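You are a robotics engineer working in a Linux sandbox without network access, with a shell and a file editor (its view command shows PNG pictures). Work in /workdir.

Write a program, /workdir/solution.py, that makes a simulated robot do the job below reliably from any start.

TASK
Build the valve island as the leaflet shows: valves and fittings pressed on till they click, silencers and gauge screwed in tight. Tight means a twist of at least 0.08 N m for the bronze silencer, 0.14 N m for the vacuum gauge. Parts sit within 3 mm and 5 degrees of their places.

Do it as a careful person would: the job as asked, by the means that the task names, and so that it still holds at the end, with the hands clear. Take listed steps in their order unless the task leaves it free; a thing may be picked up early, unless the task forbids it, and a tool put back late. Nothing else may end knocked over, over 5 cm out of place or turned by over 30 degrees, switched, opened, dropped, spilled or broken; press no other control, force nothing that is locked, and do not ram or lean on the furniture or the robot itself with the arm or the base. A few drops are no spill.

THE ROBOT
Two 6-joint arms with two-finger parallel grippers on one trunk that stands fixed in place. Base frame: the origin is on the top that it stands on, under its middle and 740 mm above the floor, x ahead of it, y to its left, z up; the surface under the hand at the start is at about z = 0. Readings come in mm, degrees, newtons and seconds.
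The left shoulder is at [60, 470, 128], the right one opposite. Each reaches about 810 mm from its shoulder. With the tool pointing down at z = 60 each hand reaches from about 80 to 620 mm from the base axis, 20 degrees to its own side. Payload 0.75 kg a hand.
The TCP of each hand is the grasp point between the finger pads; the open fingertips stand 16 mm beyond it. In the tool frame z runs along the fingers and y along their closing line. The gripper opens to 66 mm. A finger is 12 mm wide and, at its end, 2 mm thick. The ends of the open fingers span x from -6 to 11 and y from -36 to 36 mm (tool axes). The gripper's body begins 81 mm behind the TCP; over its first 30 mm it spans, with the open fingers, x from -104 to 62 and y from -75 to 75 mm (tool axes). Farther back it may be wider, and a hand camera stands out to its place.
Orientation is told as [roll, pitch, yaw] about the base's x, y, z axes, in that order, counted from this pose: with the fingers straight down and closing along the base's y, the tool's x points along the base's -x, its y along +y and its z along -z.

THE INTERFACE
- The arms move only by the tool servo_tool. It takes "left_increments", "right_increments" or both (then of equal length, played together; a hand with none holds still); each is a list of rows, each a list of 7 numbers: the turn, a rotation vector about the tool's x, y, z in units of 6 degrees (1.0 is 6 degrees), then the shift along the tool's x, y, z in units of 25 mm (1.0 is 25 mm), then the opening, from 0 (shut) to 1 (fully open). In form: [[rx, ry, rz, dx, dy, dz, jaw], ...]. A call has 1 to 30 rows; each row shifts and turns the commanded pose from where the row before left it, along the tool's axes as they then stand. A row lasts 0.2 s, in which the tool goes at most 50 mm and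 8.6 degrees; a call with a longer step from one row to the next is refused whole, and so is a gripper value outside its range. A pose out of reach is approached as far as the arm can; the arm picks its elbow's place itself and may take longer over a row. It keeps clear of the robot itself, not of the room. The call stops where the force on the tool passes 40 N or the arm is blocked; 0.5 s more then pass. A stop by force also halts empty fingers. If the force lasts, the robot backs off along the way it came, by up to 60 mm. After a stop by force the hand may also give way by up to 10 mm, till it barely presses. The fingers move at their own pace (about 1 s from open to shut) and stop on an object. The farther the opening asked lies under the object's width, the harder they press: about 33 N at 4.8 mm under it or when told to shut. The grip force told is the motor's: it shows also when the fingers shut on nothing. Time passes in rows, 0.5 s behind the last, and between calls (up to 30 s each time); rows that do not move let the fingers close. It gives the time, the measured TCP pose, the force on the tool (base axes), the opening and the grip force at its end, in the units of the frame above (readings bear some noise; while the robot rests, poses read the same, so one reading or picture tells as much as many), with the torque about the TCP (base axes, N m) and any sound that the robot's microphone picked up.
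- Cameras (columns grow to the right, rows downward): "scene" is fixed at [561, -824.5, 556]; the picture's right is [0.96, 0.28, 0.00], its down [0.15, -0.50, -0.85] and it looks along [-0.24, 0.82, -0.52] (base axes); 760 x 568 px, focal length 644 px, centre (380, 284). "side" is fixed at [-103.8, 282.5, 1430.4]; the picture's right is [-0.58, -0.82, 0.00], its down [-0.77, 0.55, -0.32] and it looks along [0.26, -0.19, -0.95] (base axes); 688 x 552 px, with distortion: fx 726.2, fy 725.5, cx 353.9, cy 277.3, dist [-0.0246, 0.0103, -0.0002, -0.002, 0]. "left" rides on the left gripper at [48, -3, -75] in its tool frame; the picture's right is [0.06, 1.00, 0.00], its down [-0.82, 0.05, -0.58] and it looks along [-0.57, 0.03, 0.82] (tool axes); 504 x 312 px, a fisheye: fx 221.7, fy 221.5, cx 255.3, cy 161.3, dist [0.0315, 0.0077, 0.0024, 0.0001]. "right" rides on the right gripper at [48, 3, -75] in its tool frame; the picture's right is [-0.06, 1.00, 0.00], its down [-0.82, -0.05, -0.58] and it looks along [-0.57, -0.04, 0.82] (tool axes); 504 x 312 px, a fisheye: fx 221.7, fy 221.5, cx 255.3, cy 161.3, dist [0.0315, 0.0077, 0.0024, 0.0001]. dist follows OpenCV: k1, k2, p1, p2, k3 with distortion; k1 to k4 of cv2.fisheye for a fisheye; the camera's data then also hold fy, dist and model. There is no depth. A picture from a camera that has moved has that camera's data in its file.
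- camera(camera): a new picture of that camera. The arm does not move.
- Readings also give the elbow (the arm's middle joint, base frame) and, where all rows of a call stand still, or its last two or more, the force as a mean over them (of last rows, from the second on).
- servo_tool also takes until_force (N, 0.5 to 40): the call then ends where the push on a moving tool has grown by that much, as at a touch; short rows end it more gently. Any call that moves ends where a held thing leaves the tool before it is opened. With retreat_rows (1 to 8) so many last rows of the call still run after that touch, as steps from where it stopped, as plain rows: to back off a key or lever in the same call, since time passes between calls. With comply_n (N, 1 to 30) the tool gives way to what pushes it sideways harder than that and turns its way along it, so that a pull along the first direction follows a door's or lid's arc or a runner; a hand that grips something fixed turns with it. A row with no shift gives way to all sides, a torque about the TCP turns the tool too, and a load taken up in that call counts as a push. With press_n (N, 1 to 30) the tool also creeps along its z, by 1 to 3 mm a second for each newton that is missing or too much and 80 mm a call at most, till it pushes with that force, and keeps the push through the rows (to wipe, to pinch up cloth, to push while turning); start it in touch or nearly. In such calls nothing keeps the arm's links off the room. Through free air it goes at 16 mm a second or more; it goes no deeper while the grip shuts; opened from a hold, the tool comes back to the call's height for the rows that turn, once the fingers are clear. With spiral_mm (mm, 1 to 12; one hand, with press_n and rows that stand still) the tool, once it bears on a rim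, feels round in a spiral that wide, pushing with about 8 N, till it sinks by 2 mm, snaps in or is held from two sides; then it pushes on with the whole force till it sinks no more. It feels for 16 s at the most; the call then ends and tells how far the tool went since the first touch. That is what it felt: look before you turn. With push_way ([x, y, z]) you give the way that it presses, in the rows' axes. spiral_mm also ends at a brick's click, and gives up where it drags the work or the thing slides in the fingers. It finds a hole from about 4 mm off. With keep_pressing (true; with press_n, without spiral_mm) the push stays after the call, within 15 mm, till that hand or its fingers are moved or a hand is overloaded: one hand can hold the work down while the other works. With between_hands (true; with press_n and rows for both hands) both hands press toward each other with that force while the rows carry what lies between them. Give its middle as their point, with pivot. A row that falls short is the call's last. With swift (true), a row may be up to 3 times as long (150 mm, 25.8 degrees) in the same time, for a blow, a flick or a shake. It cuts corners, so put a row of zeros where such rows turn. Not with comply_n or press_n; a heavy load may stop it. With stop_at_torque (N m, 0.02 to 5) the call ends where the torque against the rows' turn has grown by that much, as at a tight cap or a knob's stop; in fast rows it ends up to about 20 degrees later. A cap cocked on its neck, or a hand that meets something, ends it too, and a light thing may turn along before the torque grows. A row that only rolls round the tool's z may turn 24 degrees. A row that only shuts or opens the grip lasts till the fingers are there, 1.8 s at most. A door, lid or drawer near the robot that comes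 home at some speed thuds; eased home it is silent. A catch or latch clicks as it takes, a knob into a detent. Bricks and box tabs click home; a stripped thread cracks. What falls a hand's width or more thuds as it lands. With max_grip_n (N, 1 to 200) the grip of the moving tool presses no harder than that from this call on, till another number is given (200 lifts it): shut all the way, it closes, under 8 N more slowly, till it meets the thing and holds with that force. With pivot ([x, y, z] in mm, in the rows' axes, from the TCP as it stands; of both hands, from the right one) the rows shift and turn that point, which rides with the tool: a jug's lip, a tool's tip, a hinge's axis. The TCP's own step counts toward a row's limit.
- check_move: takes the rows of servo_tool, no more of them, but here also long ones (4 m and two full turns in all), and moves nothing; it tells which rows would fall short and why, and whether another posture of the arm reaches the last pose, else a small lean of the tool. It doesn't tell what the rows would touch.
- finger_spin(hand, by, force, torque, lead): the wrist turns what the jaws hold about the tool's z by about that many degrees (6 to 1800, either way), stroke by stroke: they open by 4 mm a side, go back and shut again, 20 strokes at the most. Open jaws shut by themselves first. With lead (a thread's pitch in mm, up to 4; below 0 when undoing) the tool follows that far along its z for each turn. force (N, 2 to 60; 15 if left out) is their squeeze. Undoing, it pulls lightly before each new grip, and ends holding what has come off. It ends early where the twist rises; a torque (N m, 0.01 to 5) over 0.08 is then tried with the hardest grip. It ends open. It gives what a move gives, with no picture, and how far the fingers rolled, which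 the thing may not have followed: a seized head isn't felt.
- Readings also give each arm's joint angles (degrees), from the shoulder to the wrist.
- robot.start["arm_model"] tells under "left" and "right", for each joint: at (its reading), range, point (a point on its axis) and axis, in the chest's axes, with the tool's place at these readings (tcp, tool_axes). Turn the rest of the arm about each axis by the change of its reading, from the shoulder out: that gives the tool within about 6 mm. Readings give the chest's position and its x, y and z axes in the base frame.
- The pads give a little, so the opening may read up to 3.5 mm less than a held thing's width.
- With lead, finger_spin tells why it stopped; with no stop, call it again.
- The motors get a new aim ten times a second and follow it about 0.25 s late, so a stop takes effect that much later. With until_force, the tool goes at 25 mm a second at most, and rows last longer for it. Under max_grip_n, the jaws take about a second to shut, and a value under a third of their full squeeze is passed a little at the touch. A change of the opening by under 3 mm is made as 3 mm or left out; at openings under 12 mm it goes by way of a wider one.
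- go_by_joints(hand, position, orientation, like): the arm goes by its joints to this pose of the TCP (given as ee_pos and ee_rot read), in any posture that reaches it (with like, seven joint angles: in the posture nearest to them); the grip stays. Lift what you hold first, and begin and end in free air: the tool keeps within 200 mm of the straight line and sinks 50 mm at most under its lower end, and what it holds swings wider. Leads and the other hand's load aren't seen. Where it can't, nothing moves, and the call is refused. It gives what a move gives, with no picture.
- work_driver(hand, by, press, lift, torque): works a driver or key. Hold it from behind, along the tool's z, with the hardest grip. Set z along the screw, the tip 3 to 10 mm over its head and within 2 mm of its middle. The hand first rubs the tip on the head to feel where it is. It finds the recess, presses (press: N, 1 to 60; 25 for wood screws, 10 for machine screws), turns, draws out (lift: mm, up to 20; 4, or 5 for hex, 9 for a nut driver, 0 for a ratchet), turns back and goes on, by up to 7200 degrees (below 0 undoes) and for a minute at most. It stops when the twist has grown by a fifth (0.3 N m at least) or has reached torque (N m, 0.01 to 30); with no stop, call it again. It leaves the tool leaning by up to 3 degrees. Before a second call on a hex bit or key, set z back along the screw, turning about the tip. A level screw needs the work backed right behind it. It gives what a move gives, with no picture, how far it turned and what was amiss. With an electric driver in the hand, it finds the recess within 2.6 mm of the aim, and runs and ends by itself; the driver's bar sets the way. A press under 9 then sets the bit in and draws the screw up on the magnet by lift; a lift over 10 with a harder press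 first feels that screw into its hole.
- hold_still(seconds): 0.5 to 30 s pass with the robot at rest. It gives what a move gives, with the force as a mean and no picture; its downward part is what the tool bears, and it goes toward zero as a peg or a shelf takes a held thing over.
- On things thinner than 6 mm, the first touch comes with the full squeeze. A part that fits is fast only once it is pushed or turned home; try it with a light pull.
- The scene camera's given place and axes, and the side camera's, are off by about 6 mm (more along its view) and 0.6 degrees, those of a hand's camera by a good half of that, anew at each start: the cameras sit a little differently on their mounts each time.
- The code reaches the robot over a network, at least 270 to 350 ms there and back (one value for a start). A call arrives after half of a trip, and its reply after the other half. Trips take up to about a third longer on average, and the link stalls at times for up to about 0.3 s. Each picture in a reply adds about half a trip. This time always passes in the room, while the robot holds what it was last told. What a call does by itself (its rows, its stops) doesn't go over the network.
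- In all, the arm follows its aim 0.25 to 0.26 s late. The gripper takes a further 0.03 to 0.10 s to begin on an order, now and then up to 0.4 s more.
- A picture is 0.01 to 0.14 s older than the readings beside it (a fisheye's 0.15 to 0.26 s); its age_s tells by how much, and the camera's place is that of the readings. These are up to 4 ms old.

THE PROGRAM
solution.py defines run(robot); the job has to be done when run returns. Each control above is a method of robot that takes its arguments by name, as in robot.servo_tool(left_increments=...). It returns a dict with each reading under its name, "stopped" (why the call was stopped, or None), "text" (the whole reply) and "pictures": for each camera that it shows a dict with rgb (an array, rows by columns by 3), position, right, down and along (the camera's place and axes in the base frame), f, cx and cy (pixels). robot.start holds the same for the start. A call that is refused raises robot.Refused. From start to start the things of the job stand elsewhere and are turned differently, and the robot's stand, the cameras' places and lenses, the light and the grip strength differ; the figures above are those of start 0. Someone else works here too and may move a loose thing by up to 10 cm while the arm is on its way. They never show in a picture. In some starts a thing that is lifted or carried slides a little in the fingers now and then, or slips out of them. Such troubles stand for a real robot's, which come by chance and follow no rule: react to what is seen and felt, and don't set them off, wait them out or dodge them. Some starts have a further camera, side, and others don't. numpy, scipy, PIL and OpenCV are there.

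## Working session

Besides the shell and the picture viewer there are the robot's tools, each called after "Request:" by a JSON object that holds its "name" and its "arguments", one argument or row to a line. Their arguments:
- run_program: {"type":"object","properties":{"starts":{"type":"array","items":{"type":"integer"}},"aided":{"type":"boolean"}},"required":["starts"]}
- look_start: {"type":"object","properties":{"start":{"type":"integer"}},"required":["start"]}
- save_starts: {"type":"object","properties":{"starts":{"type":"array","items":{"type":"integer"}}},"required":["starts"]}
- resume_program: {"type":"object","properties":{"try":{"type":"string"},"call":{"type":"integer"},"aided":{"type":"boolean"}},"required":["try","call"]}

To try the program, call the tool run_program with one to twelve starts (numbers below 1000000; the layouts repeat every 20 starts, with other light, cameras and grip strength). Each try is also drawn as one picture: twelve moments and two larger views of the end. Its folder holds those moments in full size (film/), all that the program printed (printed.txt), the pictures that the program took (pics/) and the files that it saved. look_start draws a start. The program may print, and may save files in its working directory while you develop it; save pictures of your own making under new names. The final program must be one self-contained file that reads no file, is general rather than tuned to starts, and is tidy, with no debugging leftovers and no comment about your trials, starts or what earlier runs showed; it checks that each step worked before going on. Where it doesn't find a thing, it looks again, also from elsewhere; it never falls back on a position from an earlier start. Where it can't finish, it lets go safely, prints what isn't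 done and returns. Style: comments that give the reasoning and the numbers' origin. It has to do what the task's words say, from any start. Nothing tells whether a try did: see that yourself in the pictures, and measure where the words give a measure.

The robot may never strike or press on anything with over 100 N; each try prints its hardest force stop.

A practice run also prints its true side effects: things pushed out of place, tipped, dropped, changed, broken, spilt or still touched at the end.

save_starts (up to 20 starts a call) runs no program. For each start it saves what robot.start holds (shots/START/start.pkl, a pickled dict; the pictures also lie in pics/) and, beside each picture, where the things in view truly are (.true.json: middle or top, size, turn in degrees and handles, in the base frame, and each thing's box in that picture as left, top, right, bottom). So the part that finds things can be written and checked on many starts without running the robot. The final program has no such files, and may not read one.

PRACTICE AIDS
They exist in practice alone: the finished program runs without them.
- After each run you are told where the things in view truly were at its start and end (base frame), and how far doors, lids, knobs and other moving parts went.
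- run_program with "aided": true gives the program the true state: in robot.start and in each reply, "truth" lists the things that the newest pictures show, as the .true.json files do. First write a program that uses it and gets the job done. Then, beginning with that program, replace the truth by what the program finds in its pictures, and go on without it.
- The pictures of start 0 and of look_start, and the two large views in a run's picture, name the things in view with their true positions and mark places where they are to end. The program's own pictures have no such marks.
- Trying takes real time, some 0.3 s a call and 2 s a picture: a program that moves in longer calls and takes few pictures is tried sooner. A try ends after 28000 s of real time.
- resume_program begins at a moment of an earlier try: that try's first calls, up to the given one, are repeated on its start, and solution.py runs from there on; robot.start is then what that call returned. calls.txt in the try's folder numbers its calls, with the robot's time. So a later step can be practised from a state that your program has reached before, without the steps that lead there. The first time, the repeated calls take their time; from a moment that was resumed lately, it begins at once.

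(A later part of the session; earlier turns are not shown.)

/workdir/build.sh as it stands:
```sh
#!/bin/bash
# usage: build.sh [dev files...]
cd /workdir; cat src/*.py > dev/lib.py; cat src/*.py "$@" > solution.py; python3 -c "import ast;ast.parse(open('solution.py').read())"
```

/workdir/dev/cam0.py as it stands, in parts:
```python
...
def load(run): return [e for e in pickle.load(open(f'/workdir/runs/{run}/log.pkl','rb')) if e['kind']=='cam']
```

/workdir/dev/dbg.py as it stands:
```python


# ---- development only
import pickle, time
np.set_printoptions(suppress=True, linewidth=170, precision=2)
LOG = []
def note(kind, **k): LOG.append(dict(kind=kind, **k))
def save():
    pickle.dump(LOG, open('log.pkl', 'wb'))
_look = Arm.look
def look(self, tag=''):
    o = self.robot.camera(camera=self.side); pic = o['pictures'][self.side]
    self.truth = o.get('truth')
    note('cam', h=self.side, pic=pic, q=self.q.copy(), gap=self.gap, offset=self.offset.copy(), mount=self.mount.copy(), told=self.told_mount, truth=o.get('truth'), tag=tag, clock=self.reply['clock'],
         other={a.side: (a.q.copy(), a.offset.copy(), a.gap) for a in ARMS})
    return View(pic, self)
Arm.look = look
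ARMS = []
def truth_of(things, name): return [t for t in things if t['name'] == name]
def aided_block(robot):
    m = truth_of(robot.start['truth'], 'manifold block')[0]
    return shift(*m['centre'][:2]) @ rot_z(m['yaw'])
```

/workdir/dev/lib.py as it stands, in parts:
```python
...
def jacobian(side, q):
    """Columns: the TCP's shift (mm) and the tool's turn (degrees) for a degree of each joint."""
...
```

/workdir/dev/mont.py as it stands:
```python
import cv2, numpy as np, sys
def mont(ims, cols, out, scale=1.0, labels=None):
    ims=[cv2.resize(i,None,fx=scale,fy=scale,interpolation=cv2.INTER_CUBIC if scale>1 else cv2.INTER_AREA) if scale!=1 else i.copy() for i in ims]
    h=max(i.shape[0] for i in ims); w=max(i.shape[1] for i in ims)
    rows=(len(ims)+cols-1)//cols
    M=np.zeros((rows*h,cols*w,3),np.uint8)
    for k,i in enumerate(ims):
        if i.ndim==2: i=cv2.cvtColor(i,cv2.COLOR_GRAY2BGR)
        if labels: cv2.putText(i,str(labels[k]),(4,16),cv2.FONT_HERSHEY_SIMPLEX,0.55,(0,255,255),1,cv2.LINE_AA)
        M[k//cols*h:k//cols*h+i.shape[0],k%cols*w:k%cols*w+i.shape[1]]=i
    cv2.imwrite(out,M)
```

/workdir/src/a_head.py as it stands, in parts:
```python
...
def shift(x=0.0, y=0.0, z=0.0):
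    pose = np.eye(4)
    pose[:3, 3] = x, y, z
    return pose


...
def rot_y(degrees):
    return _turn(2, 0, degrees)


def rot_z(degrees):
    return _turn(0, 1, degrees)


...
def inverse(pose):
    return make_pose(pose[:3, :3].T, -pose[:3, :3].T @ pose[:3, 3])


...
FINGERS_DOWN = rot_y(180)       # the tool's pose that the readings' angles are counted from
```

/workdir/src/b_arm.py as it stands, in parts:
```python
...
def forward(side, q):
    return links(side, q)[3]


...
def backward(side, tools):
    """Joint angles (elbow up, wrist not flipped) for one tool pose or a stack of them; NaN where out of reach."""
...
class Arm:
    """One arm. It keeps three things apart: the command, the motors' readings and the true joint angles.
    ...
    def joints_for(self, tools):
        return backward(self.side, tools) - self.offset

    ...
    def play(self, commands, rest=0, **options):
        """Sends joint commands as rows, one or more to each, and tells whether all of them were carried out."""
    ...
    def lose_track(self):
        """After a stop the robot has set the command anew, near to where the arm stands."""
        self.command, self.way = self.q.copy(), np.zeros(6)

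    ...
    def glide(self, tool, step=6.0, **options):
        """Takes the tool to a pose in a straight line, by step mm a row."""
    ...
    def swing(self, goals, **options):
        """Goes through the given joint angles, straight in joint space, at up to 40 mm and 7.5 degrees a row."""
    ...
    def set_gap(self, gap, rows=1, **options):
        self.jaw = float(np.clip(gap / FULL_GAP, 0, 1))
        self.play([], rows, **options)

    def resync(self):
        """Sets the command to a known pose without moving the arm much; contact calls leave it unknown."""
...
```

```bash
cd /workdir && head -c 1500 runs/005_start0/calls.txt; ls runs/005_start0; python3 - <<'E'
import pickle
s=pickle.load(open('shots/0/start.pkl','rb'))
print(s['text'][:1500]); print(s['arm_model'])
E
```

```text
1 1.0 s go_by_joints
2 2.0 s go_by_joints
3 4.3 s servo_tool
4 8.6 s servo_tool
5 8.9 s camera
6 12.1 s servo_tool
7 12.5 s camera
8 16.0 s servo_tool
9 16.4 s camera
10 20.0 s servo_tool
11 20.4 s camera
12 24.1 s servo_tool
13 24.5 s camera
14 28.7 s servo_tool
15 33.0 s servo_tool
16 33.4 s camera
17 37.3 s servo_tool
18 37.7 s camera
19 41.4 s servo_tool
20 41.7 s camera
21 45.4 s servo_tool
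22 45.7 s camera
23 49.5 s servo_tool
24 49.9 s camera
25 54.2 s servo_tool
26 57.7 s servo_tool
27 58.7 s servo_tool
28 59.1 s camera
29 60.5 s servo_tool
30 60.9 s camera
31 62.3 s servo_tool
32 62.6 s camera
33 64.0 s servo_tool
34 64.4 s camera
35 65.8 s servo_tool
36 66.1 s camera
37 67.6 s servo_tool
38 67.9 s camera
39 69.5 s servo_tool
40 69.9 s camera
41 71.9 s servo_tool
42 75.3 s servo_tool
43 78.8 s servo_tool
44 79.8 s servo_tool
45 80.2 s camera
46 81.6 s servo_tool
47 82.0 s camera
48 83.4 s servo_tool
49 83.8 s camera
50 85.2 s servo_tool
51 85.5 s camera
52 86.9 s servo_tool
53 87.3 s camera
54 88.7 s servo_tool
55 89.0 s camera
56 90.5 s servo_tool
57 90.8 s camera
58 92.8 s servo_tool
59 96.1 s servo_tool
60 99.2 s servo_tool
61 103.3 s servo_tool
62 103.6 s camera
63 107.4 s servo_tool
64 108.7 s servo_tool
65 109.0 s camera
66 112.6 s servo_tool
67 113.9 s servo_tool
68 114.2 s camera
69 119.1 s servo_tool
70 120.3 s servo_tool
71 120.7 s camera
72 123.7 s servo_tool
73 127.6 s servo_tool
74 130.1 s servo_tool
75 131.9 s servo_tool
76 133.0 s servo_tool
77 134.0 scalls.txt
film
film.png
log.pkl
pics
printed.txt
solution.py
clock: 0.0
left_ee_pos: [296.7, 193.9, 284.3]
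left_ee_rot: [0.6, 0.5, -0.1]
left_contact_force: [0.0, 0.5, 0.4]
left_torque: [0.02, 0.02, -0.01]
left_finger_gap: 65.9
left_grip_force: 0.1
left_joint angles: [49.4, 2.4, 0.0, 76.3, 0.0, 102.1, 49.3]
left_elbow: [107.1, 415.0, 425.0]
right_ee_pos: [343.0, -87.8, 222.7]
right_ee_rot: [-0.6, 0.5, 0.2]
right_contact_force: [0.1, -0.4, -0.1]
right_torque: [0.0, -0.01, 0.0]
right_finger_gap: 65.9
right_grip_force: 0.0
right_joint angles: [53.5, 25.3, 0.0, 55.3, 0.0, 100.2, 53.3]
right_elbow: [167.9, -324.0, 373.9]
chest position: [-0.1, -0.1, 128.1]
chest axes: [[1.0, 0.0, 0.0], [0.0, 1.0, 0.0], [0.0, 0.0, 1.0]]
{'left': {'at': [49.4, 2.44, 0.0, 76.26, 0.03, 102.1, 49.28], 'range': [[-175.0, 175.0], [-104.0, 70.0], [0.0, 0.0], [2.0, 178.0], [-175.0, 175.0], [-105.0, 126.0], [-175.0, 175.0]], 'point': [[60.0, 470.0, -48.0], [60.0, 470.0, 0.0], [60.0, 470.0, 0.0], [107.0, 415.1, 297.2], [234.7, 266.2, 336.4], [298.5, 191.8, 356.0], [297.5, 192.9, 251.3]], 'axis': [[0.0, 0.0, -1.0], [0.7592, 0.6508, 0.0], [0.0, 0.0, 0.0], [0.7592, 0.6508, 0.0], [-0.6382, 0.7445, -0.196], [0.7593, 0.6508, -0.0004], [0.0094, -0.0103, 0.9999]], 'slides': [False, False, False, False, False, False, False], 'tcp': [296.7, 193.9, 156.3], 'tool_axes': [[-1.0, 0.0013, 0.0086], [0.0014, 0.9999, 0.0103], [-0.0086, 0.0103, -0.9999]]}, 'right': {'at': [53.47, 25.3, 0.0, 55.35, 0.03, 100.17, 53.27], 'range': [[-175.0, 175.0], [-104.0, 70.0], [0.0, 0.0], [2.0, 178.0], [-175.0, 175.0], [-105.0, 126.0], [-175.0, 175.0]], 'point': [[60.0, -470.0, -48.0], [60.0, -470.0, 0.0], [60.0, -470.0, 0.0], [168.4, -323.7, 245.8], [285.8, -165.1, 278.3], [344.6, -85.9, 294.5], [343.6, -87.0, 189.8]], 'axis': [[0.0, 0.0, 1.0], [-0.8035, 0.5953, 0.0], [0.0, 0.0, 0.0], [-0.8035, 0.5953, 0.0], [0.5873, 0.7929, 0.1625], [-0.8036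, 0.5952, 0.0006], [-0.009, -0.0111, -0.9999]], 'slides': [False, False, False, False, False, False, False], 'tcp': [342.9, -88.1, 94.8], 'tool_axes': [[-1.0, -0.0027, 0.0082], [-0.0028, 0.9999, -0.0111], [-0.0082, -0.0111, -0.9999]]}}
```

```bash
cd /workdir && cat >> dev/dbg.py <<'E'
_call = Arm.call
def call(self, control, **arguments):
    r = _call(self, control, **arguments)
    note('call', h=self.side, control=control, args=arguments, reply={k: v for k, v in r.items() if k != 'pictures'}, command=self.command.copy(), q=self.q.copy(), offset=self.offset.copy())
    return r
Arm.call = call
def say(r):
    print('   reply', r['stopped'], [l for l in r['text'].split('\n') if not l.startswith(('left_', 'right_', 'chest', 'clock'))])
def raw(a): return np.delete(a.reply[a.side + '_joint angles'], 2)
E
cat > dev/e3.py <<'E'
def run(robot):
    try: run2(robot)
    finally: save(); print(' '*3000)
def run2(robot):
    L,R=Arm(robot,'left'),Arm(robot,'right'); ARMS[:]=[L,R]
    for a in (L,R): a.resync()
    L.swing([L.joints_for(shift(250,400,220)@FINGERS_DOWN)])
    a=R
    a.swing([a.joints_for(shift(230,-30,120)@rot_z(60)@rot_y(-25)@FINGERS_DOWN)],rest=2)
    def show(tag):
        r=a.reply; t=forward('right',a.command)
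        print(tag,'raw-cmd',raw(a)-a.command,'pos-fk(raw)',np.array(r['right_ee_pos'])-forward('right',raw(a))[:3,3],'pos',np.array(r['right_ee_pos']),r['right_ee_rot'],'F',a.force,r['right_torque'])
    show('start')
    for i in range(3): a.play([],1); show('still')
    for j in range(6):
        for k in range(6):
            d=np.zeros(6); d[j]=0.3 if k<4 else -0.6
            a.play([a.command+d]); show(f'j{j} {d[j]}')
    # pressing on the bench with shut fingers
    a.set_gap(0)
    for lean,az in ((0,68),(35,68),(35,-22)):
        t=shift(230,-30,40)@rot_z(az)@rot_y(-lean)@FINGERS_DOWN
        a.swing([a.joints_for(shift(z=30)@t)]); a.glide(t); show(f'lean {lean} {az} above')
        c0=forward('right',a.command)
        for dz in (15,20,25,30,35,45,55,65):
            ok=a.play([backward('right',shift(z=-dz)@c0)],2); show(f'  dz {dz} {ok}')
            if not ok: say(a.reply); break
        a.play([backward('right',c0)],2); show('  up')
        a.resync()
        a.glide(shift(z=-18)@t)
        tz=(inverse(a.tool)@shift(z=-1)@a.tool)[:3,3]
        a.call('servo_tool',right_increments=[[0,0,0,0,0,0,0]]*15,press_n=20,push_way=[float(x) for x in tz]); show('  press'); say(a.reply)
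        a.call('servo_tool',right_increments=[[0,0,0,0,0,0,0]]*2); show('  after'); 
        a.call('servo_tool',right_increments=[[0,0,0,*[float(-x*1.0) for x in tz],0]]*1+[[0,0,0,0,0,0,0]]*2); show('  up 25'); 
        a.call('servo_tool',right_increments=[[0,0,0,*[float(-x*1.0) for x in tz],0]]*1+[[0,0,0,0,0,0,0]]*2); show('  up 50'); 
        a.lose_track(); a.resync()
E
./build.sh dev/dbg.py dev/e3.py
```

```text
(no output)
```

Request:
{"name": "run_program", "arguments": {
  "starts": [0],
  "aided": true
}}

```text
start 0: the program ran to its end; ended at 131 s after 92 calls; force stops 3, the hardest at 48 N; side effects: none; picture: runs/006_start0/film.png
truly, at the start (base frame, mm): manifold block middle [401.0, 42.0, 25.0], turned -88.0 degrees; valve seal middle [430.0, 433.0, 18.0], turned -90.0 degrees; valve seal middle [430.0, 377.0, 18.0], turned -90.0 degrees; valve seal middle [430.0, 321.0, 18.0], turned -90.0 degrees; valve seal middle [430.0, 265.0, 18.0], turned -90.0 degrees; solenoid valve middle [386.0, -184.0, 19.0], turned 108.0 degrees; push-in fitting middle [524.0, 449.0, 8.0], turned -91.0 degrees; solenoid valve middle [509.0, -233.0, 18.0], turned 0.0 degrees; push-in fitting middle [483.0, 252.0, 16.0], turned 174.0 degrees; solenoid valve middle [255.0, -334.0, 19.0], turned 99.0 degrees; push-in fitting middle [486.0, 345.0, 16.0], turned -112.0 degrees; solenoid valve middle [216.0, -250.0, 15.0], turned 180.0 degrees; push-in fitting middle [258.0, 304.0, 16.0], turned -142.0 degrees; bronze silencer middle [240.0, -172.0, 18.0], turned 76.0 degrees; bronze silencer middle [304.0, -169.0, 18.0], turned 170.0 degrees; vacuum gauge middle [532.0, -374.0, 21.0], turned 90.0 degrees
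truly, at the end (base frame, mm): manifold block middle [401.0, 42.0, 25.0], turned -88.0 degrees; valve seal middle [430.0, 433.0, 18.0], turned -90.0 degrees; valve seal middle [430.0, 377.0, 18.0], turned -90.0 degrees; valve seal middle [430.0, 321.0, 18.0], turned -90.0 degrees; valve seal middle [430.0, 265.0, 18.0], turned -90.0 degrees; solenoid valve middle [386.0, -184.0, 19.0], turned 108.0 degrees; push-in fitting middle [524.0, 449.0, 8.0], turned -91.0 degrees; solenoid valve middle [509.0, -233.0, 18.0], turned 0.0 degrees; push-in fitting middle [483.0, 252.0, 16.0], turned 174.0 degrees; solenoid valve middle [255.0, -334.0, 19.0], turned 99.0 degrees; push-in fitting middle [486.0, 345.0, 16.0], turned -112.0 degrees; solenoid valve middle [216.0, -250.0, 15.0], turned 180.0 degrees; push-in fitting middle [258.0, 304.0, 16.0], turned -142.0 degrees; bronze silencer middle [240.0, -172.0, 18.0], turned 76.0 degrees; bronze silencer middle [304.0, -169.0, 18.0], turned 170.0 degrees; vacuum gauge middle [532.0, -374.0, 21.0], turned 90.0 degrees
```

```bash
cd /workdir && cat $(ls -d runs/* | tail -1)/printed.txt | cut -c1-220
```

```text
start raw-cmd [ 0.03  2.38 -0.36  0.04  0.65  0.19] pos-fk(raw) [ 0.16  0.13 -0.21] pos [229.1 -29.6 118.1] [-0.3, -24.7, 60.4] F [1.1 4.6 0. ] [-0.07, 0.04, -0.06]
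still raw-cmd [ 0.03  2.38 -0.26  0.04  0.55  0.19] pos-fk(raw) [0.15 0.11 0.27] pos [229.  -29.8 118.1] [-0.3, -24.7, 60.4] F [1.1 4.1 0.9] [-0.09, 0.08, -0.06]
still raw-cmd [ 0.03  2.28 -0.26  0.04  0.55  0.19] pos-fk(raw) [ 0.05 -0.11 -0.55] pos [228.9 -30.  118.1] [-0.3, -24.7, 60.4] F [1.2 3.7 0.1] [-0.07, 0.05, -0.06]
still raw-cmd [ 0.03  2.28 -0.16  0.04  0.55  0.19] pos-fk(raw) [0.12 0.28 0.08] pos [228.8 -30.1 118.1] [-0.3, -24.7, 60.4] F [ 1.5  3.  -0.1] [-0.12, 0.01, 0.0]
j0 0.3 raw-cmd [-0.07  2.28 -0.16 -0.06  0.55  0.19] pos-fk(raw) [-0.28 -0.04 -0.05] pos [227.1 -29.9 118. ] [-0.4, -24.7, 60.7] F [ 2.   4.  -0.9] [-0.06, 0.0, -0.01]
j0 0.3 raw-cmd [-0.07  2.18 -0.06 -0.06  0.55  0.19] pos-fk(raw) [ 0.29  0.36 -0.04] pos [225.2 -29.1 118.2] [-0.4, -24.7, 61.0] F [ 0.8  1.5 -0.2] [-0.04, -0.01, -0.02]
j0 0.3 raw-cmd [-0.07  2.18 -0.06 -0.06  0.55  0.19] pos-fk(raw) [0.3  0.1  0.16] pos [222.9 -28.5 118.4] [-0.4, -24.7, 61.3] F [1.2 2.6 0.5] [-0.04, 0.02, 0.0]
j0 0.3 raw-cmd [-0.17  2.18 -0.06 -0.06  0.55  0.19] pos-fk(raw) [-0.06  0.04  0.16] pos [221.  -28.  118.4] [-0.4, -24.8, 61.6] F [0.7 3.  0. ] [-0.05, 0.05, -0.03]
j0 -0.6 raw-cmd [ 0.13  2.08 -0.06  0.04  0.45 -0.21] pos-fk(raw) [ 0.18 -0.01 -0.48] pos [223.4 -28.5 118.7] [-0.5, -24.8, 61.5] F [-0.4  2.7  0.1] [-0.13, 0.01, 0.0]
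j0 -0.6 raw-cmd [ 0.13  2.08 -0.06 -0.06  0.45 -0.11] pos-fk(raw) [-0.06  0.09 -0.5 ] pos [228.  -30.2 118.7] [-0.5, -24.8, 61.0] F [1.5 2.1 0.5] [-0.07, 0.0, -0.01]
j1 0.3 raw-cmd [-0.07  1.78  0.04  0.44  0.35 -0.41] pos-fk(raw) [-0.06  0.52  0.11] pos [228.3 -30.2 118.7] [-0.2, -24.9, 60.8] F [1.  2.4 0. ] [-0.04, 0.01, -0.01]
j1 0.3 raw-cmd [-0.07  1.48  0.04  0.54  0.25 -0.51] pos-fk(raw) [0.19 0.24 0.1 ] pos [228.4 -30.1 118.8] [0.0, -24.9, 60.7] F [ 1.2  1.2 -0.4] [0.02, -0.02, 0.02]
j1 0.3 raw-cmd [-0.07  1.18  0.04  0.44  0.15 -0.51] pos-fk(raw) [-0.01 -0.1   0.23] pos [228.5 -30.2 119.1] [-0.2, -25.0, 60.8] F [ 0.1  0.5 -0.2] [0.09, 0.03, 0.01]
j1 0.3 raw-cmd [-0.07  0.88  0.14  0.34  0.05 -0.41] pos-fk(raw) [0.25 0.45 0.79] pos [228.9 -29.9 119.2] [-0.2, -25.1, 60.8] F [0.3 2.7 0.4] [-0.05, 0.02, 0.0]
j1 -0.6 raw-cmd [-0.07  1.48  0.14  0.34  0.35 -0.41] pos-fk(raw) [ 0.38 -0.03  0.42] pos [228.8 -31.3 118.4] [-0.3, -24.8, 60.8] F [ 0.  -0.8 -1. ] [0.03, -0.01, 0.0]
j1 -0.6 raw-cmd [-0.07  1.98  0.14  0.34  0.35 -0.41] pos-fk(raw) [ 0.37  0.06 -0.3 ] pos [228.8 -31.2 118.5] [-0.3, -24.8, 60.8] F [ 0.7  2.  -0.2] [-0.01, 0.04, -0.01]
j2 0.3 raw-cmd [-0.07  1.98 -0.16  0.24  0.25 -0.41] pos-fk(raw) [ 0.37  0.02 -0.07] pos [229.1 -31.  118.9] [-0.3, -24.9, 60.8] F [1.3 3.4 0.4] [-0.09, 0.04, -0.07]
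j2 0.3 raw-cmd [-0.07  1.98 -0.26  0.24  0.25 -0.41] pos-fk(raw) [0.01 0.09 0.29] pos [228.4 -31.9 118. ] [-0.4, -24.8, 60.8] F [1.1 3.3 0.4] [-0.04, 0.04, -0.06]
j2 0.3 raw-cmd [-0.07  1.98 -0.26  0.24  0.25 -0.41] pos-fk(raw) [0.11 0.26 0.56] pos [228.  -33.2 116.4] [-0.4, -24.5, 60.9] F [2.2 4.2 0.2] [-0.04, 0.03, -0.01]
j2 0.3 raw-cmd [-0.07  1.88 -0.06  0.24  0.15 -0.41] pos-fk(raw) [ 0.18 -0.11 -0.38] pos [227.3 -35.7 113.3] [-0.5, -24.1, 60.9] F [ 1.2  3.1 -0.7] [-0.05, 0.0, 0.01]
j2 -0.6 raw-cmd [-0.07  1.88  0.54  0.24  0.15 -0.41] pos-fk(raw) [ 0.18 -0.11 -0.18] pos [227.3 -35.7 113.5] [-0.5, -24.1, 60.9] F [ 0.  -1.8 -1.8] [0.04, 0.0, 0.0]
j2 -0.6 raw-cmd [-0.07  1.88  0.64  0.54  0.35 -0.41] pos-fk(raw) [0.37 0.34 0.36] pos [227.5 -33.2 116.8] [-0.2, -24.4, 60.7] F [-0.1 -0.6 -1.5] [0.05, -0.01, 0.0]
j3 0.3 raw-cmd [-0.07  1.88  0.54  0.24  0.35 -0.41] pos-fk(raw) [ 0.3  -0.05  0.44] pos [227.6 -33.1 117.5] [-0.1, -24.5, 60.7] F [ 0.3  0.3 -2.2] [0.05, 0.01, 0.01]
j3 0.3 raw-cmd [-0.07  1.78  0.54 -0.06  0.35  0.09] pos-fk(raw) [0.4  0.24 0.12] pos [227.7 -32.8 118. ] [0.1, -24.6, 60.1] F [ 0.6  1.7 -0.4] [-0.1, 0.0, 0.01]
j3 0.3 raw-cmd [ 0.03  1.78  0.44 -0.06  0.45  0.19] pos-fk(raw) [ 0.26 -0.24  0.  ] pos [226.2 -32.6 118.3] [0.5, -24.5, 59.8] F [-0.3 -1.  -1.9] [0.11, -0.03, -0.01]
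j3 0.3 raw-cmd [ 0.03  1.78  0.44 -0.26  0.55  0.19] pos-fk(raw) [0.46 0.2  0.67] pos [226.1 -32.4 118.8] [0.5, -24.5, 59.7] F [-0.2 -1.4 -1.9] [0.08, -0.01, 0.01]
j3 -0.6 raw-cmd [-0.07  1.78  0.34  0.54  0.55 -0.41] pos-fk(raw) [-0.11  0.06  0.39] pos [226.  -32.2 119.1] [0.5, -24.5, 60.2] F [ 0.4  0.6 -0.1] [-0.09, 0.0, -0.01]
j3 -0.6 raw-cmd [-0.07  1.68  0.34  0.24  0.25 -0.11] pos-fk(raw) [-0.11  0.05 -0.37] pos [228.3 -31.9 119.8] [-0.2, -25.0, 60.6] F [ 0.6 -0.1 -2.2] [0.09, -0.03, 0.03]
j4 0.3 raw-cmd [-0.07  1.68  0.34  0.24 -0.05 -0.21] pos-fk(raw) [-0.01  0.05 -0.17] pos [228.4 -31.9 120. ] [-0.2, -25.0, 60.6] F [ 0.2  3.1 -0.7] [0.07, 0.01, 0.03]
j4 0.3 raw-cmd [-0.07  1.68  0.34  0.24 -0.25 -0.11] pos-fk(raw) [-0.13  0.05 -0.03] pos [228.2 -32.2 120. ] [-0.2, -24.9, 60.6] F [-0.1  1.3 -1.1] [0.05, -0.04, 0.01]
j4 0.3 raw-cmd [-0.07  1.68  0.34  0.14  0.15 -0.11] pos-fk(raw) [-0.23  0.19  0.43] pos [227.8 -34.3 119.5] [-0.4, -24.3, 60.6] F [ 0.7 -0.1 -0.7] [0.13, -0.06, -0.03]
j4 0.3 raw-cmd [-0.07  1.68  0.34  0.14 -0.15 -0.11] pos-fk(raw) [-0.23  0.19  0.63] pos [227.8 -34.3 119.7] [-0.4, -24.3, 60.6] F [ 0.8  1.  -0.7] [0.08, -0.03, -0.03]
j4 -0.6 raw-cmd [-0.07  1.58  0.34  0.14  0.25 -0.11] pos-fk(raw) [0.01 0.46 0.03] pos [228.2 -33.4 120.2] [-0.4, -24.6, 60.6] F [ 0.5  2.2 -0.1] [-0.09, 0.04, -0.02]
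j4 -0.6 raw-cmd [-0.07  1.58  0.34  0.14  0.75 -0.11] pos-fk(raw) [0.14 0.55 0.29] pos [228.4 -33.  120.6] [-0.4, -24.7, 60.6] F [-0.5  0.2 -0.6] [-0.05, 0.02, 0.01]
j5 0.3 raw-cmd [-0.07  1.58  0.24  0.14  0.65 -0.41] pos-fk(raw) [-0.11  0.05 -0.08] pos [228.4 -32.7 121. ] [-0.4, -24.8, 60.6] F [ 0.3  0.4 -0.5] [-0.04, 0.06, -0.04]
j5 0.3 raw-cmd [-0.07  1.58  0.24  0.14  0.65 -0.51] pos-fk(raw) [-0.21  0.25  0.12] pos [228.3 -32.5 121.2] [-0.2, -24.8, 60.3] F [ 0.6  0.1 -0.1] [-0.04, -0.05, 0.0]
j5 0.3 raw-cmd [-0.07  1.58  0.24  0.24  0.65 -0.71] pos-fk(raw) [-0.08  0.39  0.45] pos [228.2 -32.3 121.5] [0.0, -24.9, 60.1] F [-0.7 -0.6 -1. ] [-0.1, 0.03, 0.02]
j5 0.3 raw-cmd [-0.07  1.58  0.24  0.24  0.65 -0.81] pos-fk(raw) [-0.08  0.09  0.65] pos [228.2 -32.6 121.7] [0.1, -24.9, 59.9] F [0.4 0.4 0.3] [-0.05, -0.02, 0.01]
j5 -0.6 raw-cmd [-0.07  1.48  0.14  0.14  0.25 -0.21] pos-fk(raw) [-0.18 -0.07 -0.7 ] pos [228.8 -31.1 122.4] [0.1, -25.4, 59.9] F [0.9 2.6 0.4] [-0.13, 0.01, 0.01]
j5 -0.6 raw-cmd [-0.07  1.48  0.24  0.54  0.25 -0.21] pos-fk(raw) [0.1  0.53 0.04] pos [228.  -30.7 122.4] [0.2, -25.3, 60.3] F [ 0.8  1.1 -0.4] [-0.04, -0.01, -0.05]
lean 0 68 above raw-cmd [-0.01  0.27 -0.05  0.15  0.3  -0.32] pos-fk(raw) [ 0.4  -0.24 -0.52] pos [231.8 -31.5  38.8] [-0.1, 0.1, 68.3] F [ 0.  -0.7  1. ] [-0.08, -0.01, 0.0]
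  dz 15 True raw-cmd [-0.11  0.13  0.12  0.15  0.26 -0.33] pos-fk(raw) [-0.21  0.4   0.31] pos [231.7 -31.8  24.9] [-0.1, 0.0, 68.3] F [-0.2  1.   1.5] [-0.11, 0.0, 0.01]
  dz 20 True raw-cmd [-0.11  0.3  -0.19  0.16  0.3  -0.34] pos-fk(raw) [-0.49 -0.14 -0.46] pos [231.9 -31.1  19.2] [-0.1, 0.1, 68.3] F [-0.3  0.7  0.7] [-0.12, 0.03, -0.01]
  dz 25 True raw-cmd [-0.11 -0.04 -0.38  0.16  0.84 -0.34] pos-fk(raw) [-0.56  0.04 -0.27] pos [231.8 -31.   18.1] [-0.1, 0.0, 68.3] F [-2.  -2.3 15.8] [-0.32, 0.11, 0.01]
  dz 30 True raw-cmd [-0.11 -0.6  -0.45  0.16  1.27 -0.34] pos-fk(raw) [-0.58 -0.02 -0.16] pos [231.8 -31.   18.1] [-0.1, -0.2, 68.3] F [-2.6 -6.6 22.2] [-0.44, 0.14, 0.0]
  dz 35 True raw-cmd [-0.11 -1.06 -0.61  0.16  1.89 -0.35] pos-fk(raw) [-0.49  0.2   0.31] pos [231.8 -31.   18.1] [0.0, -0.3, 68.3] F [ -4.5 -11.7  28. ] [-0.59, 0.24, -0.01]
  dz 45 False raw-cmd [-0.03  0.03  0.02  0.    0.02 -0.01] pos-fk(raw) [-0.17  0.28  0.36] pos [232.3 -31.3  18.3] [-0.2, -0.7, 68.4] F [-0.7 -0.7 -1. ] [0.09, -0.03, 0.0]
   reply stopped in row 3 (right hand): the force on the tool passed its limit at 48 N (the readings are from after the stop); the commanded pose is now the measured one ["right joints allow a turn about the tool's z of:
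  up raw-cmd [-0.11  1.27  1.05  0.05 -0.5  -0.32] pos-fk(raw) [-0.17 -0.22  0.16] pos [230.4 -36.7  26.1] [-0.2, 1.4, 68.3] F [-0.1 -0.2 -1.6] [0.09, -0.04, 0.01]
  press raw-cmd [-0.15  0.37  0.55 -0.05 -0.9  -0.36] pos-fk(raw) [-0.25  0.42  0.51] pos [228.9 -29.5  18.2] [0.2, -0.5, 68.0] F [-1.6 -6.6 22.6] [-0.42, 0.14, 0.02]
   reply None ["right joints allow a turn about the tool's z of: [170.0, -170.0]", 'stops so far: 1, the hardest at 48 N']
  after raw-cmd [-0.15  0.27  0.55 -0.05 -0.9  -0.36] pos-fk(raw) [-0.32  0.24 -0.31] pos [228.9 -29.5  18.2] [0.2, -0.5, 68.0] F [-1.6 -7.  22. ] [-0.39, 0.18, 0.01]
  up 25 raw-cmd [-0.05  0.37 -0.35 -0.05  1.9  -0.36] pos-fk(raw) [0.04 0.1  0.15] pos [226.8 -33.7  22.1] [0.2, 1.4, 68.0] F [-0.3 -3.2 -0.6] [0.13, -0.06, 0.02]
  up 50 raw-cmd [-0.05 -0.23 -1.95 -0.05  5.4  -0.26] pos-fk(raw) [-0.14 -0.17 -0.04] pos [225.9 -35.8  34.6] [0.2, 2.8, 68.0] F [ 0.1 -1.  -2. ] [0.07, -0.05, 0.0]
lean 35 68 above raw-cmd [ 0.11  0.05 -0.42  0.44  0.86 -0.54] pos-fk(raw) [-0.01 -0.06 -0.5 ] pos [230.4 -30.1  40.7] [0.0, -34.8, 67.9] F [0.7 0.8 1.3] [-0.14, 0.06, -0.01]
  dz 15 True raw-cmd [ 0.11  0.05 -0.39  0.54  0.82 -0.75] pos-fk(raw) [ 0.18 -0.41 -0.42] pos [230.6 -30.5  25.6] [0.0, -34.8, 68.0] F [0.2 1.3 2.5] [-0.14, 0.0, 0.0]
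  dz 20 True raw-cmd [ 0.11  0.16 -0.38  0.6   0.8  -0.82] pos-fk(raw) [ 0.34 -0.03  0.31] pos [230.7 -30.3  20.4] [-0.1, -34.8, 68.1] F [0.7 1.7 1.4] [-0.11, 0.04, -0.03]
  dz 25 True raw-cmd [ 0.11 -0.04 -0.35  0.74  0.88 -0.87] pos-fk(raw) [ 0.44 -0.05  0.27] pos [230.8 -30.3  16.7] [0.0, -34.9, 68.0] F [-1.  -2.9  7.4] [-0.13, 0.05, 0.03]
  dz 30 True raw-cmd [ 0.01 -0.75 -0.21  1.07  0.74 -1.41] pos-fk(raw) [-0.11  0.39 -0.14] pos [231.2 -29.3  16.6] [-0.1, -35.5, 68.1] F [-3.4 -8.3 13.7] [-0.24, 0.11, -0.02]
  dz 35 True raw-cmd [ 0.11 -1.38 -0.25  0.84  0.9  -0.98] pos-fk(raw) [ 0.43 -0.09 -0.1 ] pos [231.6 -28.5  16.7] [0.0, -36.1, 68.0] F [ -3.5 -14.2  21.2] [-0.34, 0.12, 0.0]
  dz 45 False raw-cmd [-0.04 -0.02  0.01  0.01  0.    0.01] pos-fk(raw) [-0.26  0.2  -0.13] pos [232.5 -26.6  16.6] [0.3, -37.1, 67.7] F [2.8 0.2 2.8] [0.16, -0.09, -0.01]
   reply stopped in row 3 (right hand): the force on the tool passed its limit at 40 N (the readings are from after the stop); the commanded pose is now the measured one ["right joints allow a turn about the tool's z of:
  up raw-cmd [ 0.21  1.15  0.78 -1.36 -0.14  1.56] pos-fk(raw) [-0.05 -0.28 -0.24] pos [228.4 -36.6  27. ] [-0.1, -33.5, 67.6] F [ 0.4 -0.4 -2.1] [0.09, -0.06, -0.01]
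  press raw-cmd [ 0.11  2.05  0.85 -2.37 -4.05  2.31] pos-fk(raw) [ 0.01 -0.31 -0.33] pos [233.8 -20.9  16.3] [0.0, -37.7, 68.1] F [ -6.7 -17.9  23.5] [-0.2, 0.09, 0.06]
   reply None ["right joints allow a turn about the tool's z of: [170.0, -190.0]", 'stops so far: 2, the hardest at 48 N']
  after raw-cmd [ 0.11  2.05  0.85 -2.37 -4.05  2.31] pos-fk(raw) [ 0.01 -0.31 -0.33] pos [233.8 -20.9  16.3] [0.1, -37.7, 68.0] F [ -7.5 -17.5  24.3] [-0.25, 0.12, 0.03]
  up 25 raw-cmd [ 0.01  1.65  0.05  0.03 -0.45  0.01] pos-fk(raw) [-0.35 -0.11 -0.15] pos [232.7 -24.8  16.9] [0.1, -35.3, 67.9] F [0.1 2.4 0.8] [0.2, -0.06, 0.01]
  up 50 raw-cmd [ 0.01 -0.75 -0.25  1.13  4.05 -1.29] pos-fk(raw) [ 0.3  -0.03  0.02] pos [231.  -30.9  29.8] [0.0, -33.6, 68.0] F [-1.2 -0.7 -2.6] [0.06, -0.05, 0.0]
lean 35 -22 above raw-cmd [-0.14 -0.01  0.07  0.31  0.28 -0.03] pos-fk(raw) [-0.24  0.3  -0.09] pos [228.5 -30.1  41. ] [0.3, -34.9, -22.2] F [-0.5  1.6  0.9] [-0.1, 0.0, -0.05]
  dz 15 True raw-cmd [-0.14  0.1  -0.12  0.44  0.28 -0.17] pos-fk(raw) [-0.1   0.07 -0.  ] pos [228.4 -29.6  25.8] [0.2, -34.9, -22.2] F [0.6 0.  1.2] [-0.08, 0.08, -0.05]
  dz 20 True raw-cmd [-0.14  0.11 -0.21  0.36  0.23 -0.19] pos-fk(raw) [-0.39 -0.01 -0.16] pos [228.4 -29.   21. ] [0.4, -34.9, -22.2] F [0.  1.1 0.8] [-0.09, 0.0, -0.09]
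  dz 25 True raw-cmd [-0.04 -0.18 -0.29  0.28  0.68 -0.4 ] pos-fk(raw) [-0.06  0.05  0.11] pos [228.4 -29.1  19.5] [0.4, -35.0, -22.1] F [-2.3 -4.   9.3] [-0.12, 0.06, -0.05]
  dz 30 True raw-cmd [ 0.16 -0.68 -0.25 -0.1   1.12 -0.41] pos-fk(raw) [ 0.13 -0.2   0.07] pos [228.3 -29.2  19.4] [0.6, -35.5, -22.1] F [-5.8 -5.6 18.1] [-0.27, 0.05, -0.1]
  dz 35 True raw-cmd [ 0.16 -1.19 -0.4  -0.07  1.65 -0.71] pos-fk(raw) [-0.15 -0.26 -0.1 ] pos [228.3 -29.2  19.4] [0.7, -35.6, -22.1] F [ -7.5 -12.7  23.3] [-0.31, 0.1, -0.11]
  dz 45 False raw-cmd [ 0.    0.03  0.01  0.02 -0.02 -0.01] pos-fk(raw) [0.12 0.01 0.35] pos [228.2 -29.3  19.4] [1.0, -36.0, -22.3] F [ 0.  -2.1  1.5] [0.06, 0.02, 0.04]
   reply stopped in row 3 (right hand): the force on the tool passed its limit at 42 N (the readings are from after the stop); the commanded pose is now the measured one ["right joints allow a turn about the tool's z of:
  up raw-cmd [ 0.06  1.59  0.57 -0.29 -0.32  0.37] pos-fk(raw) [-0.    0.21 -0.25] pos [228.2 -32.5  26.5] [-1.3, -35.7, -20.9] F [-0.6 -0.9 -2. ] [0.05, 0.02, 0.06]
  press raw-cmd [ 0.3   0.51  0.18 -0.4  -0.19  0.7 ] pos-fk(raw) [ 0.52 -0.11  0.17] pos [231.  -30.   19.5] [0.7, -35.5, -22.5] F [-6.3 -6.5 21. ] [-0.23, 0.08, -0.14]
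   reply None ["right joints allow a turn about the tool's z of: [50.0, -290.0]", 'stops so far: 3, the hardest at 48 N']
  after raw-cmd [ 0.3   0.51  0.28 -0.4  -0.29  0.7 ] pos-fk(raw) [0.61 0.1  0.67] pos [231.  -30.   19.5] [0.7, -35.5, -22.5] F [-6.8 -6.5 22. ] [-0.27, 0.09, -0.09]
  up 25 raw-cmd [-0.    0.41 -0.12  0.6   1.11 -1.  ] pos-fk(raw) [ 0.06 -0.08 -0.44] pos [230.4 -34.   20.5] [-1.5, -35.1, -21.3] F [ 0.  -1.2 -0.9] [0.08, 0.02, 0.01]
  up 50 raw-cmd [-0.1  -0.79 -0.92  0.9   3.81 -3.  ] pos-fk(raw) [-0.1   0.06 -0.37] pos [231.1 -37.   35.5] [-3.0, -35.6, -20.3] F [-0.3  0.3 -1.8] [0.1, -0.04, 0.09]
                                                                                                                                                                                                                            
```

```bash
cd /workdir && cat > tmp/k.py <<'E'
import sys; sys.path.insert(0,'dev')
import pickle, numpy as np
from lib import *
np.set_printoptions(suppress=True, linewidth=170, precision=2)
L=[e for e in pickle.load(open('runs/006_start0/log.pkl','rb')) if e['kind']=='call' and e['h']=='right']
K=np.array([43,265,227,10.4,37,10.4])
for e in L:
    r=e['reply']
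    if r['right_contact_force'][2]>5 and 'press_n' not in e['args'] and len(e['args'].get('right_increments',[]))==3:
        q=e['q']; J=jacobian('right',q); Jv=J[:3]/1000*180/np.pi; Jw=J[3:]
        tau=Jv.T@np.array(r['right_contact_force'])+Jw.T@np.array(r['right_torque'])
        d=q-e['command']
        print('tau',tau,'d',d,'tau/K deg',np.degrees(tau/K))
print(L[-1]['reply']['text'])
E
python3 tmp/k.py
```

```text
tau [ 0.49 -6.8  -2.91  0.16  0.91 -0.01] d [-0.06 -0.03 -0.36  0.18  0.83 -0.3 ] tau/K deg [ 0.66 -1.47 -0.73  0.89  1.41 -0.06]
tau [ 0.01 -9.23 -3.08 -0.03  1.86 -0.  ] d [-0.06 -0.59 -0.43  0.18  1.27 -0.3 ] tau/K deg [ 0.01 -1.99 -0.78 -0.15  2.89 -0.  ]
tau [ -0.05 -11.19  -2.62  -0.     3.12   0.01] d [-0.08 -1.1  -0.61  0.22  1.88 -0.32] tau/K deg [-0.06 -2.42 -0.66 -0.02  4.82  0.05]
tau [-0.03 -3.01 -1.09 -0.03 -0.2  -0.03] d [ 0.07 -0.06 -0.36  0.75  0.86 -0.86] tau/K deg [-0.03 -0.65 -0.28 -0.17 -0.31 -0.14]
tau [ 0.06 -5.21 -0.78  0.03  0.13  0.02] d [ 0.03 -0.71 -0.25  1.11  0.74 -1.37] tau/K deg [ 0.08 -1.13 -0.2   0.14  0.2   0.13]
tau [-0.89 -8.07 -1.03 -0.06  0.25 -0.01] d [ 0.07 -1.36 -0.26  0.85  0.87 -0.98] tau/K deg [-1.19 -1.74 -0.26 -0.35  0.39 -0.05]
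tau [ 0.29 -3.68 -0.69 -0.32  1.37 -0.04] d [-0.03 -0.2  -0.29  0.28  0.66 -0.37] tau/K deg [ 0.39 -0.8  -0.18 -1.76  2.13 -0.2 ]
tau [ 1.51 -7.34 -1.94 -0.56  2.29 -0.08] d [ 0.15 -0.69 -0.24 -0.12  1.14 -0.37] tau/K deg [ 2.02 -1.59 -0.49 -3.07  3.55 -0.41]
tau [ 1.06 -8.89 -0.83 -0.49  3.95 -0.1 ] d [ 0.19 -1.2  -0.36 -0.1   1.66 -0.69] tau/K deg [ 1.41 -1.92 -0.21 -2.68  6.12 -0.55]
clock: 130.7
left_ee_pos: [247.9, 400.5, 220.7]
left_ee_rot: [-0.1, -0.8, 0.0]
left_contact_force: [-0.4, 0.5, -0.7]
left_torque: [-0.05, 0.01, 0.0]
left_finger_gap: 65.9
left_grip_force: 0.1
left_joint angles: [20.5, -30.8, 0.0, 120.0, -0.2, 90.1, 20.4]
left_elbow: [-36.1, 506.1, 416.0]
right_ee_pos: [230.5, -37.0, 35.6]
right_ee_rot: [-3.0, -35.4, -20.4]
right_contact_force: [-0.3, -1.9, -0.2]
right_torque: [0.04, -0.03, 0.0]
right_finger_gap: 0.0
right_grip_force: 0.0
right_joint angles: [82.2, 35.4, 0.0, 82.4, -34.5, 77.2, 116.0]
right_elbow: [89.9, -249.9, 338.1]
chest position: [-0.1, -0.1, 128.1]
chest axes: [[1.0, 0.0, 0.0], [0.0, 1.0, 0.0], [0.0, 0.0, 1.0]]
stops so far: 3, the hardest at 48 N
```

```bash
cd /workdir
cat > tmp/v3.py <<'E'
import sys; sys.path.insert(0,'dev')
import pickle, cv2, numpy as np
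from mont import mont
L=pickle.load(open('runs/005_start0/log.pkl','rb'))
f=[e for e in L if e.get('tag')=='finger']
def g(e):
    im=e['pic']['rgb'][:,:,::-1].astype(np.float32)/255
    return (np.clip(im*1.3,0,1)**0.5*255).astype(np.uint8)
im=cv2.resize(g(f[0]),None,fx=3.8,fy=3.8,interpolation=cv2.INTER_CUBIC)
cv2.imwrite('tmp/a.png',im[300:])
im=cv2.resize(g(f[4]),None,fx=3.8,fy=3.8,interpolation=cv2.INTER_CUBIC)
cv2.imwrite('tmp/b.png',im[300:])
E
python3 tmp/v3.py
```

```text
(no output)
```

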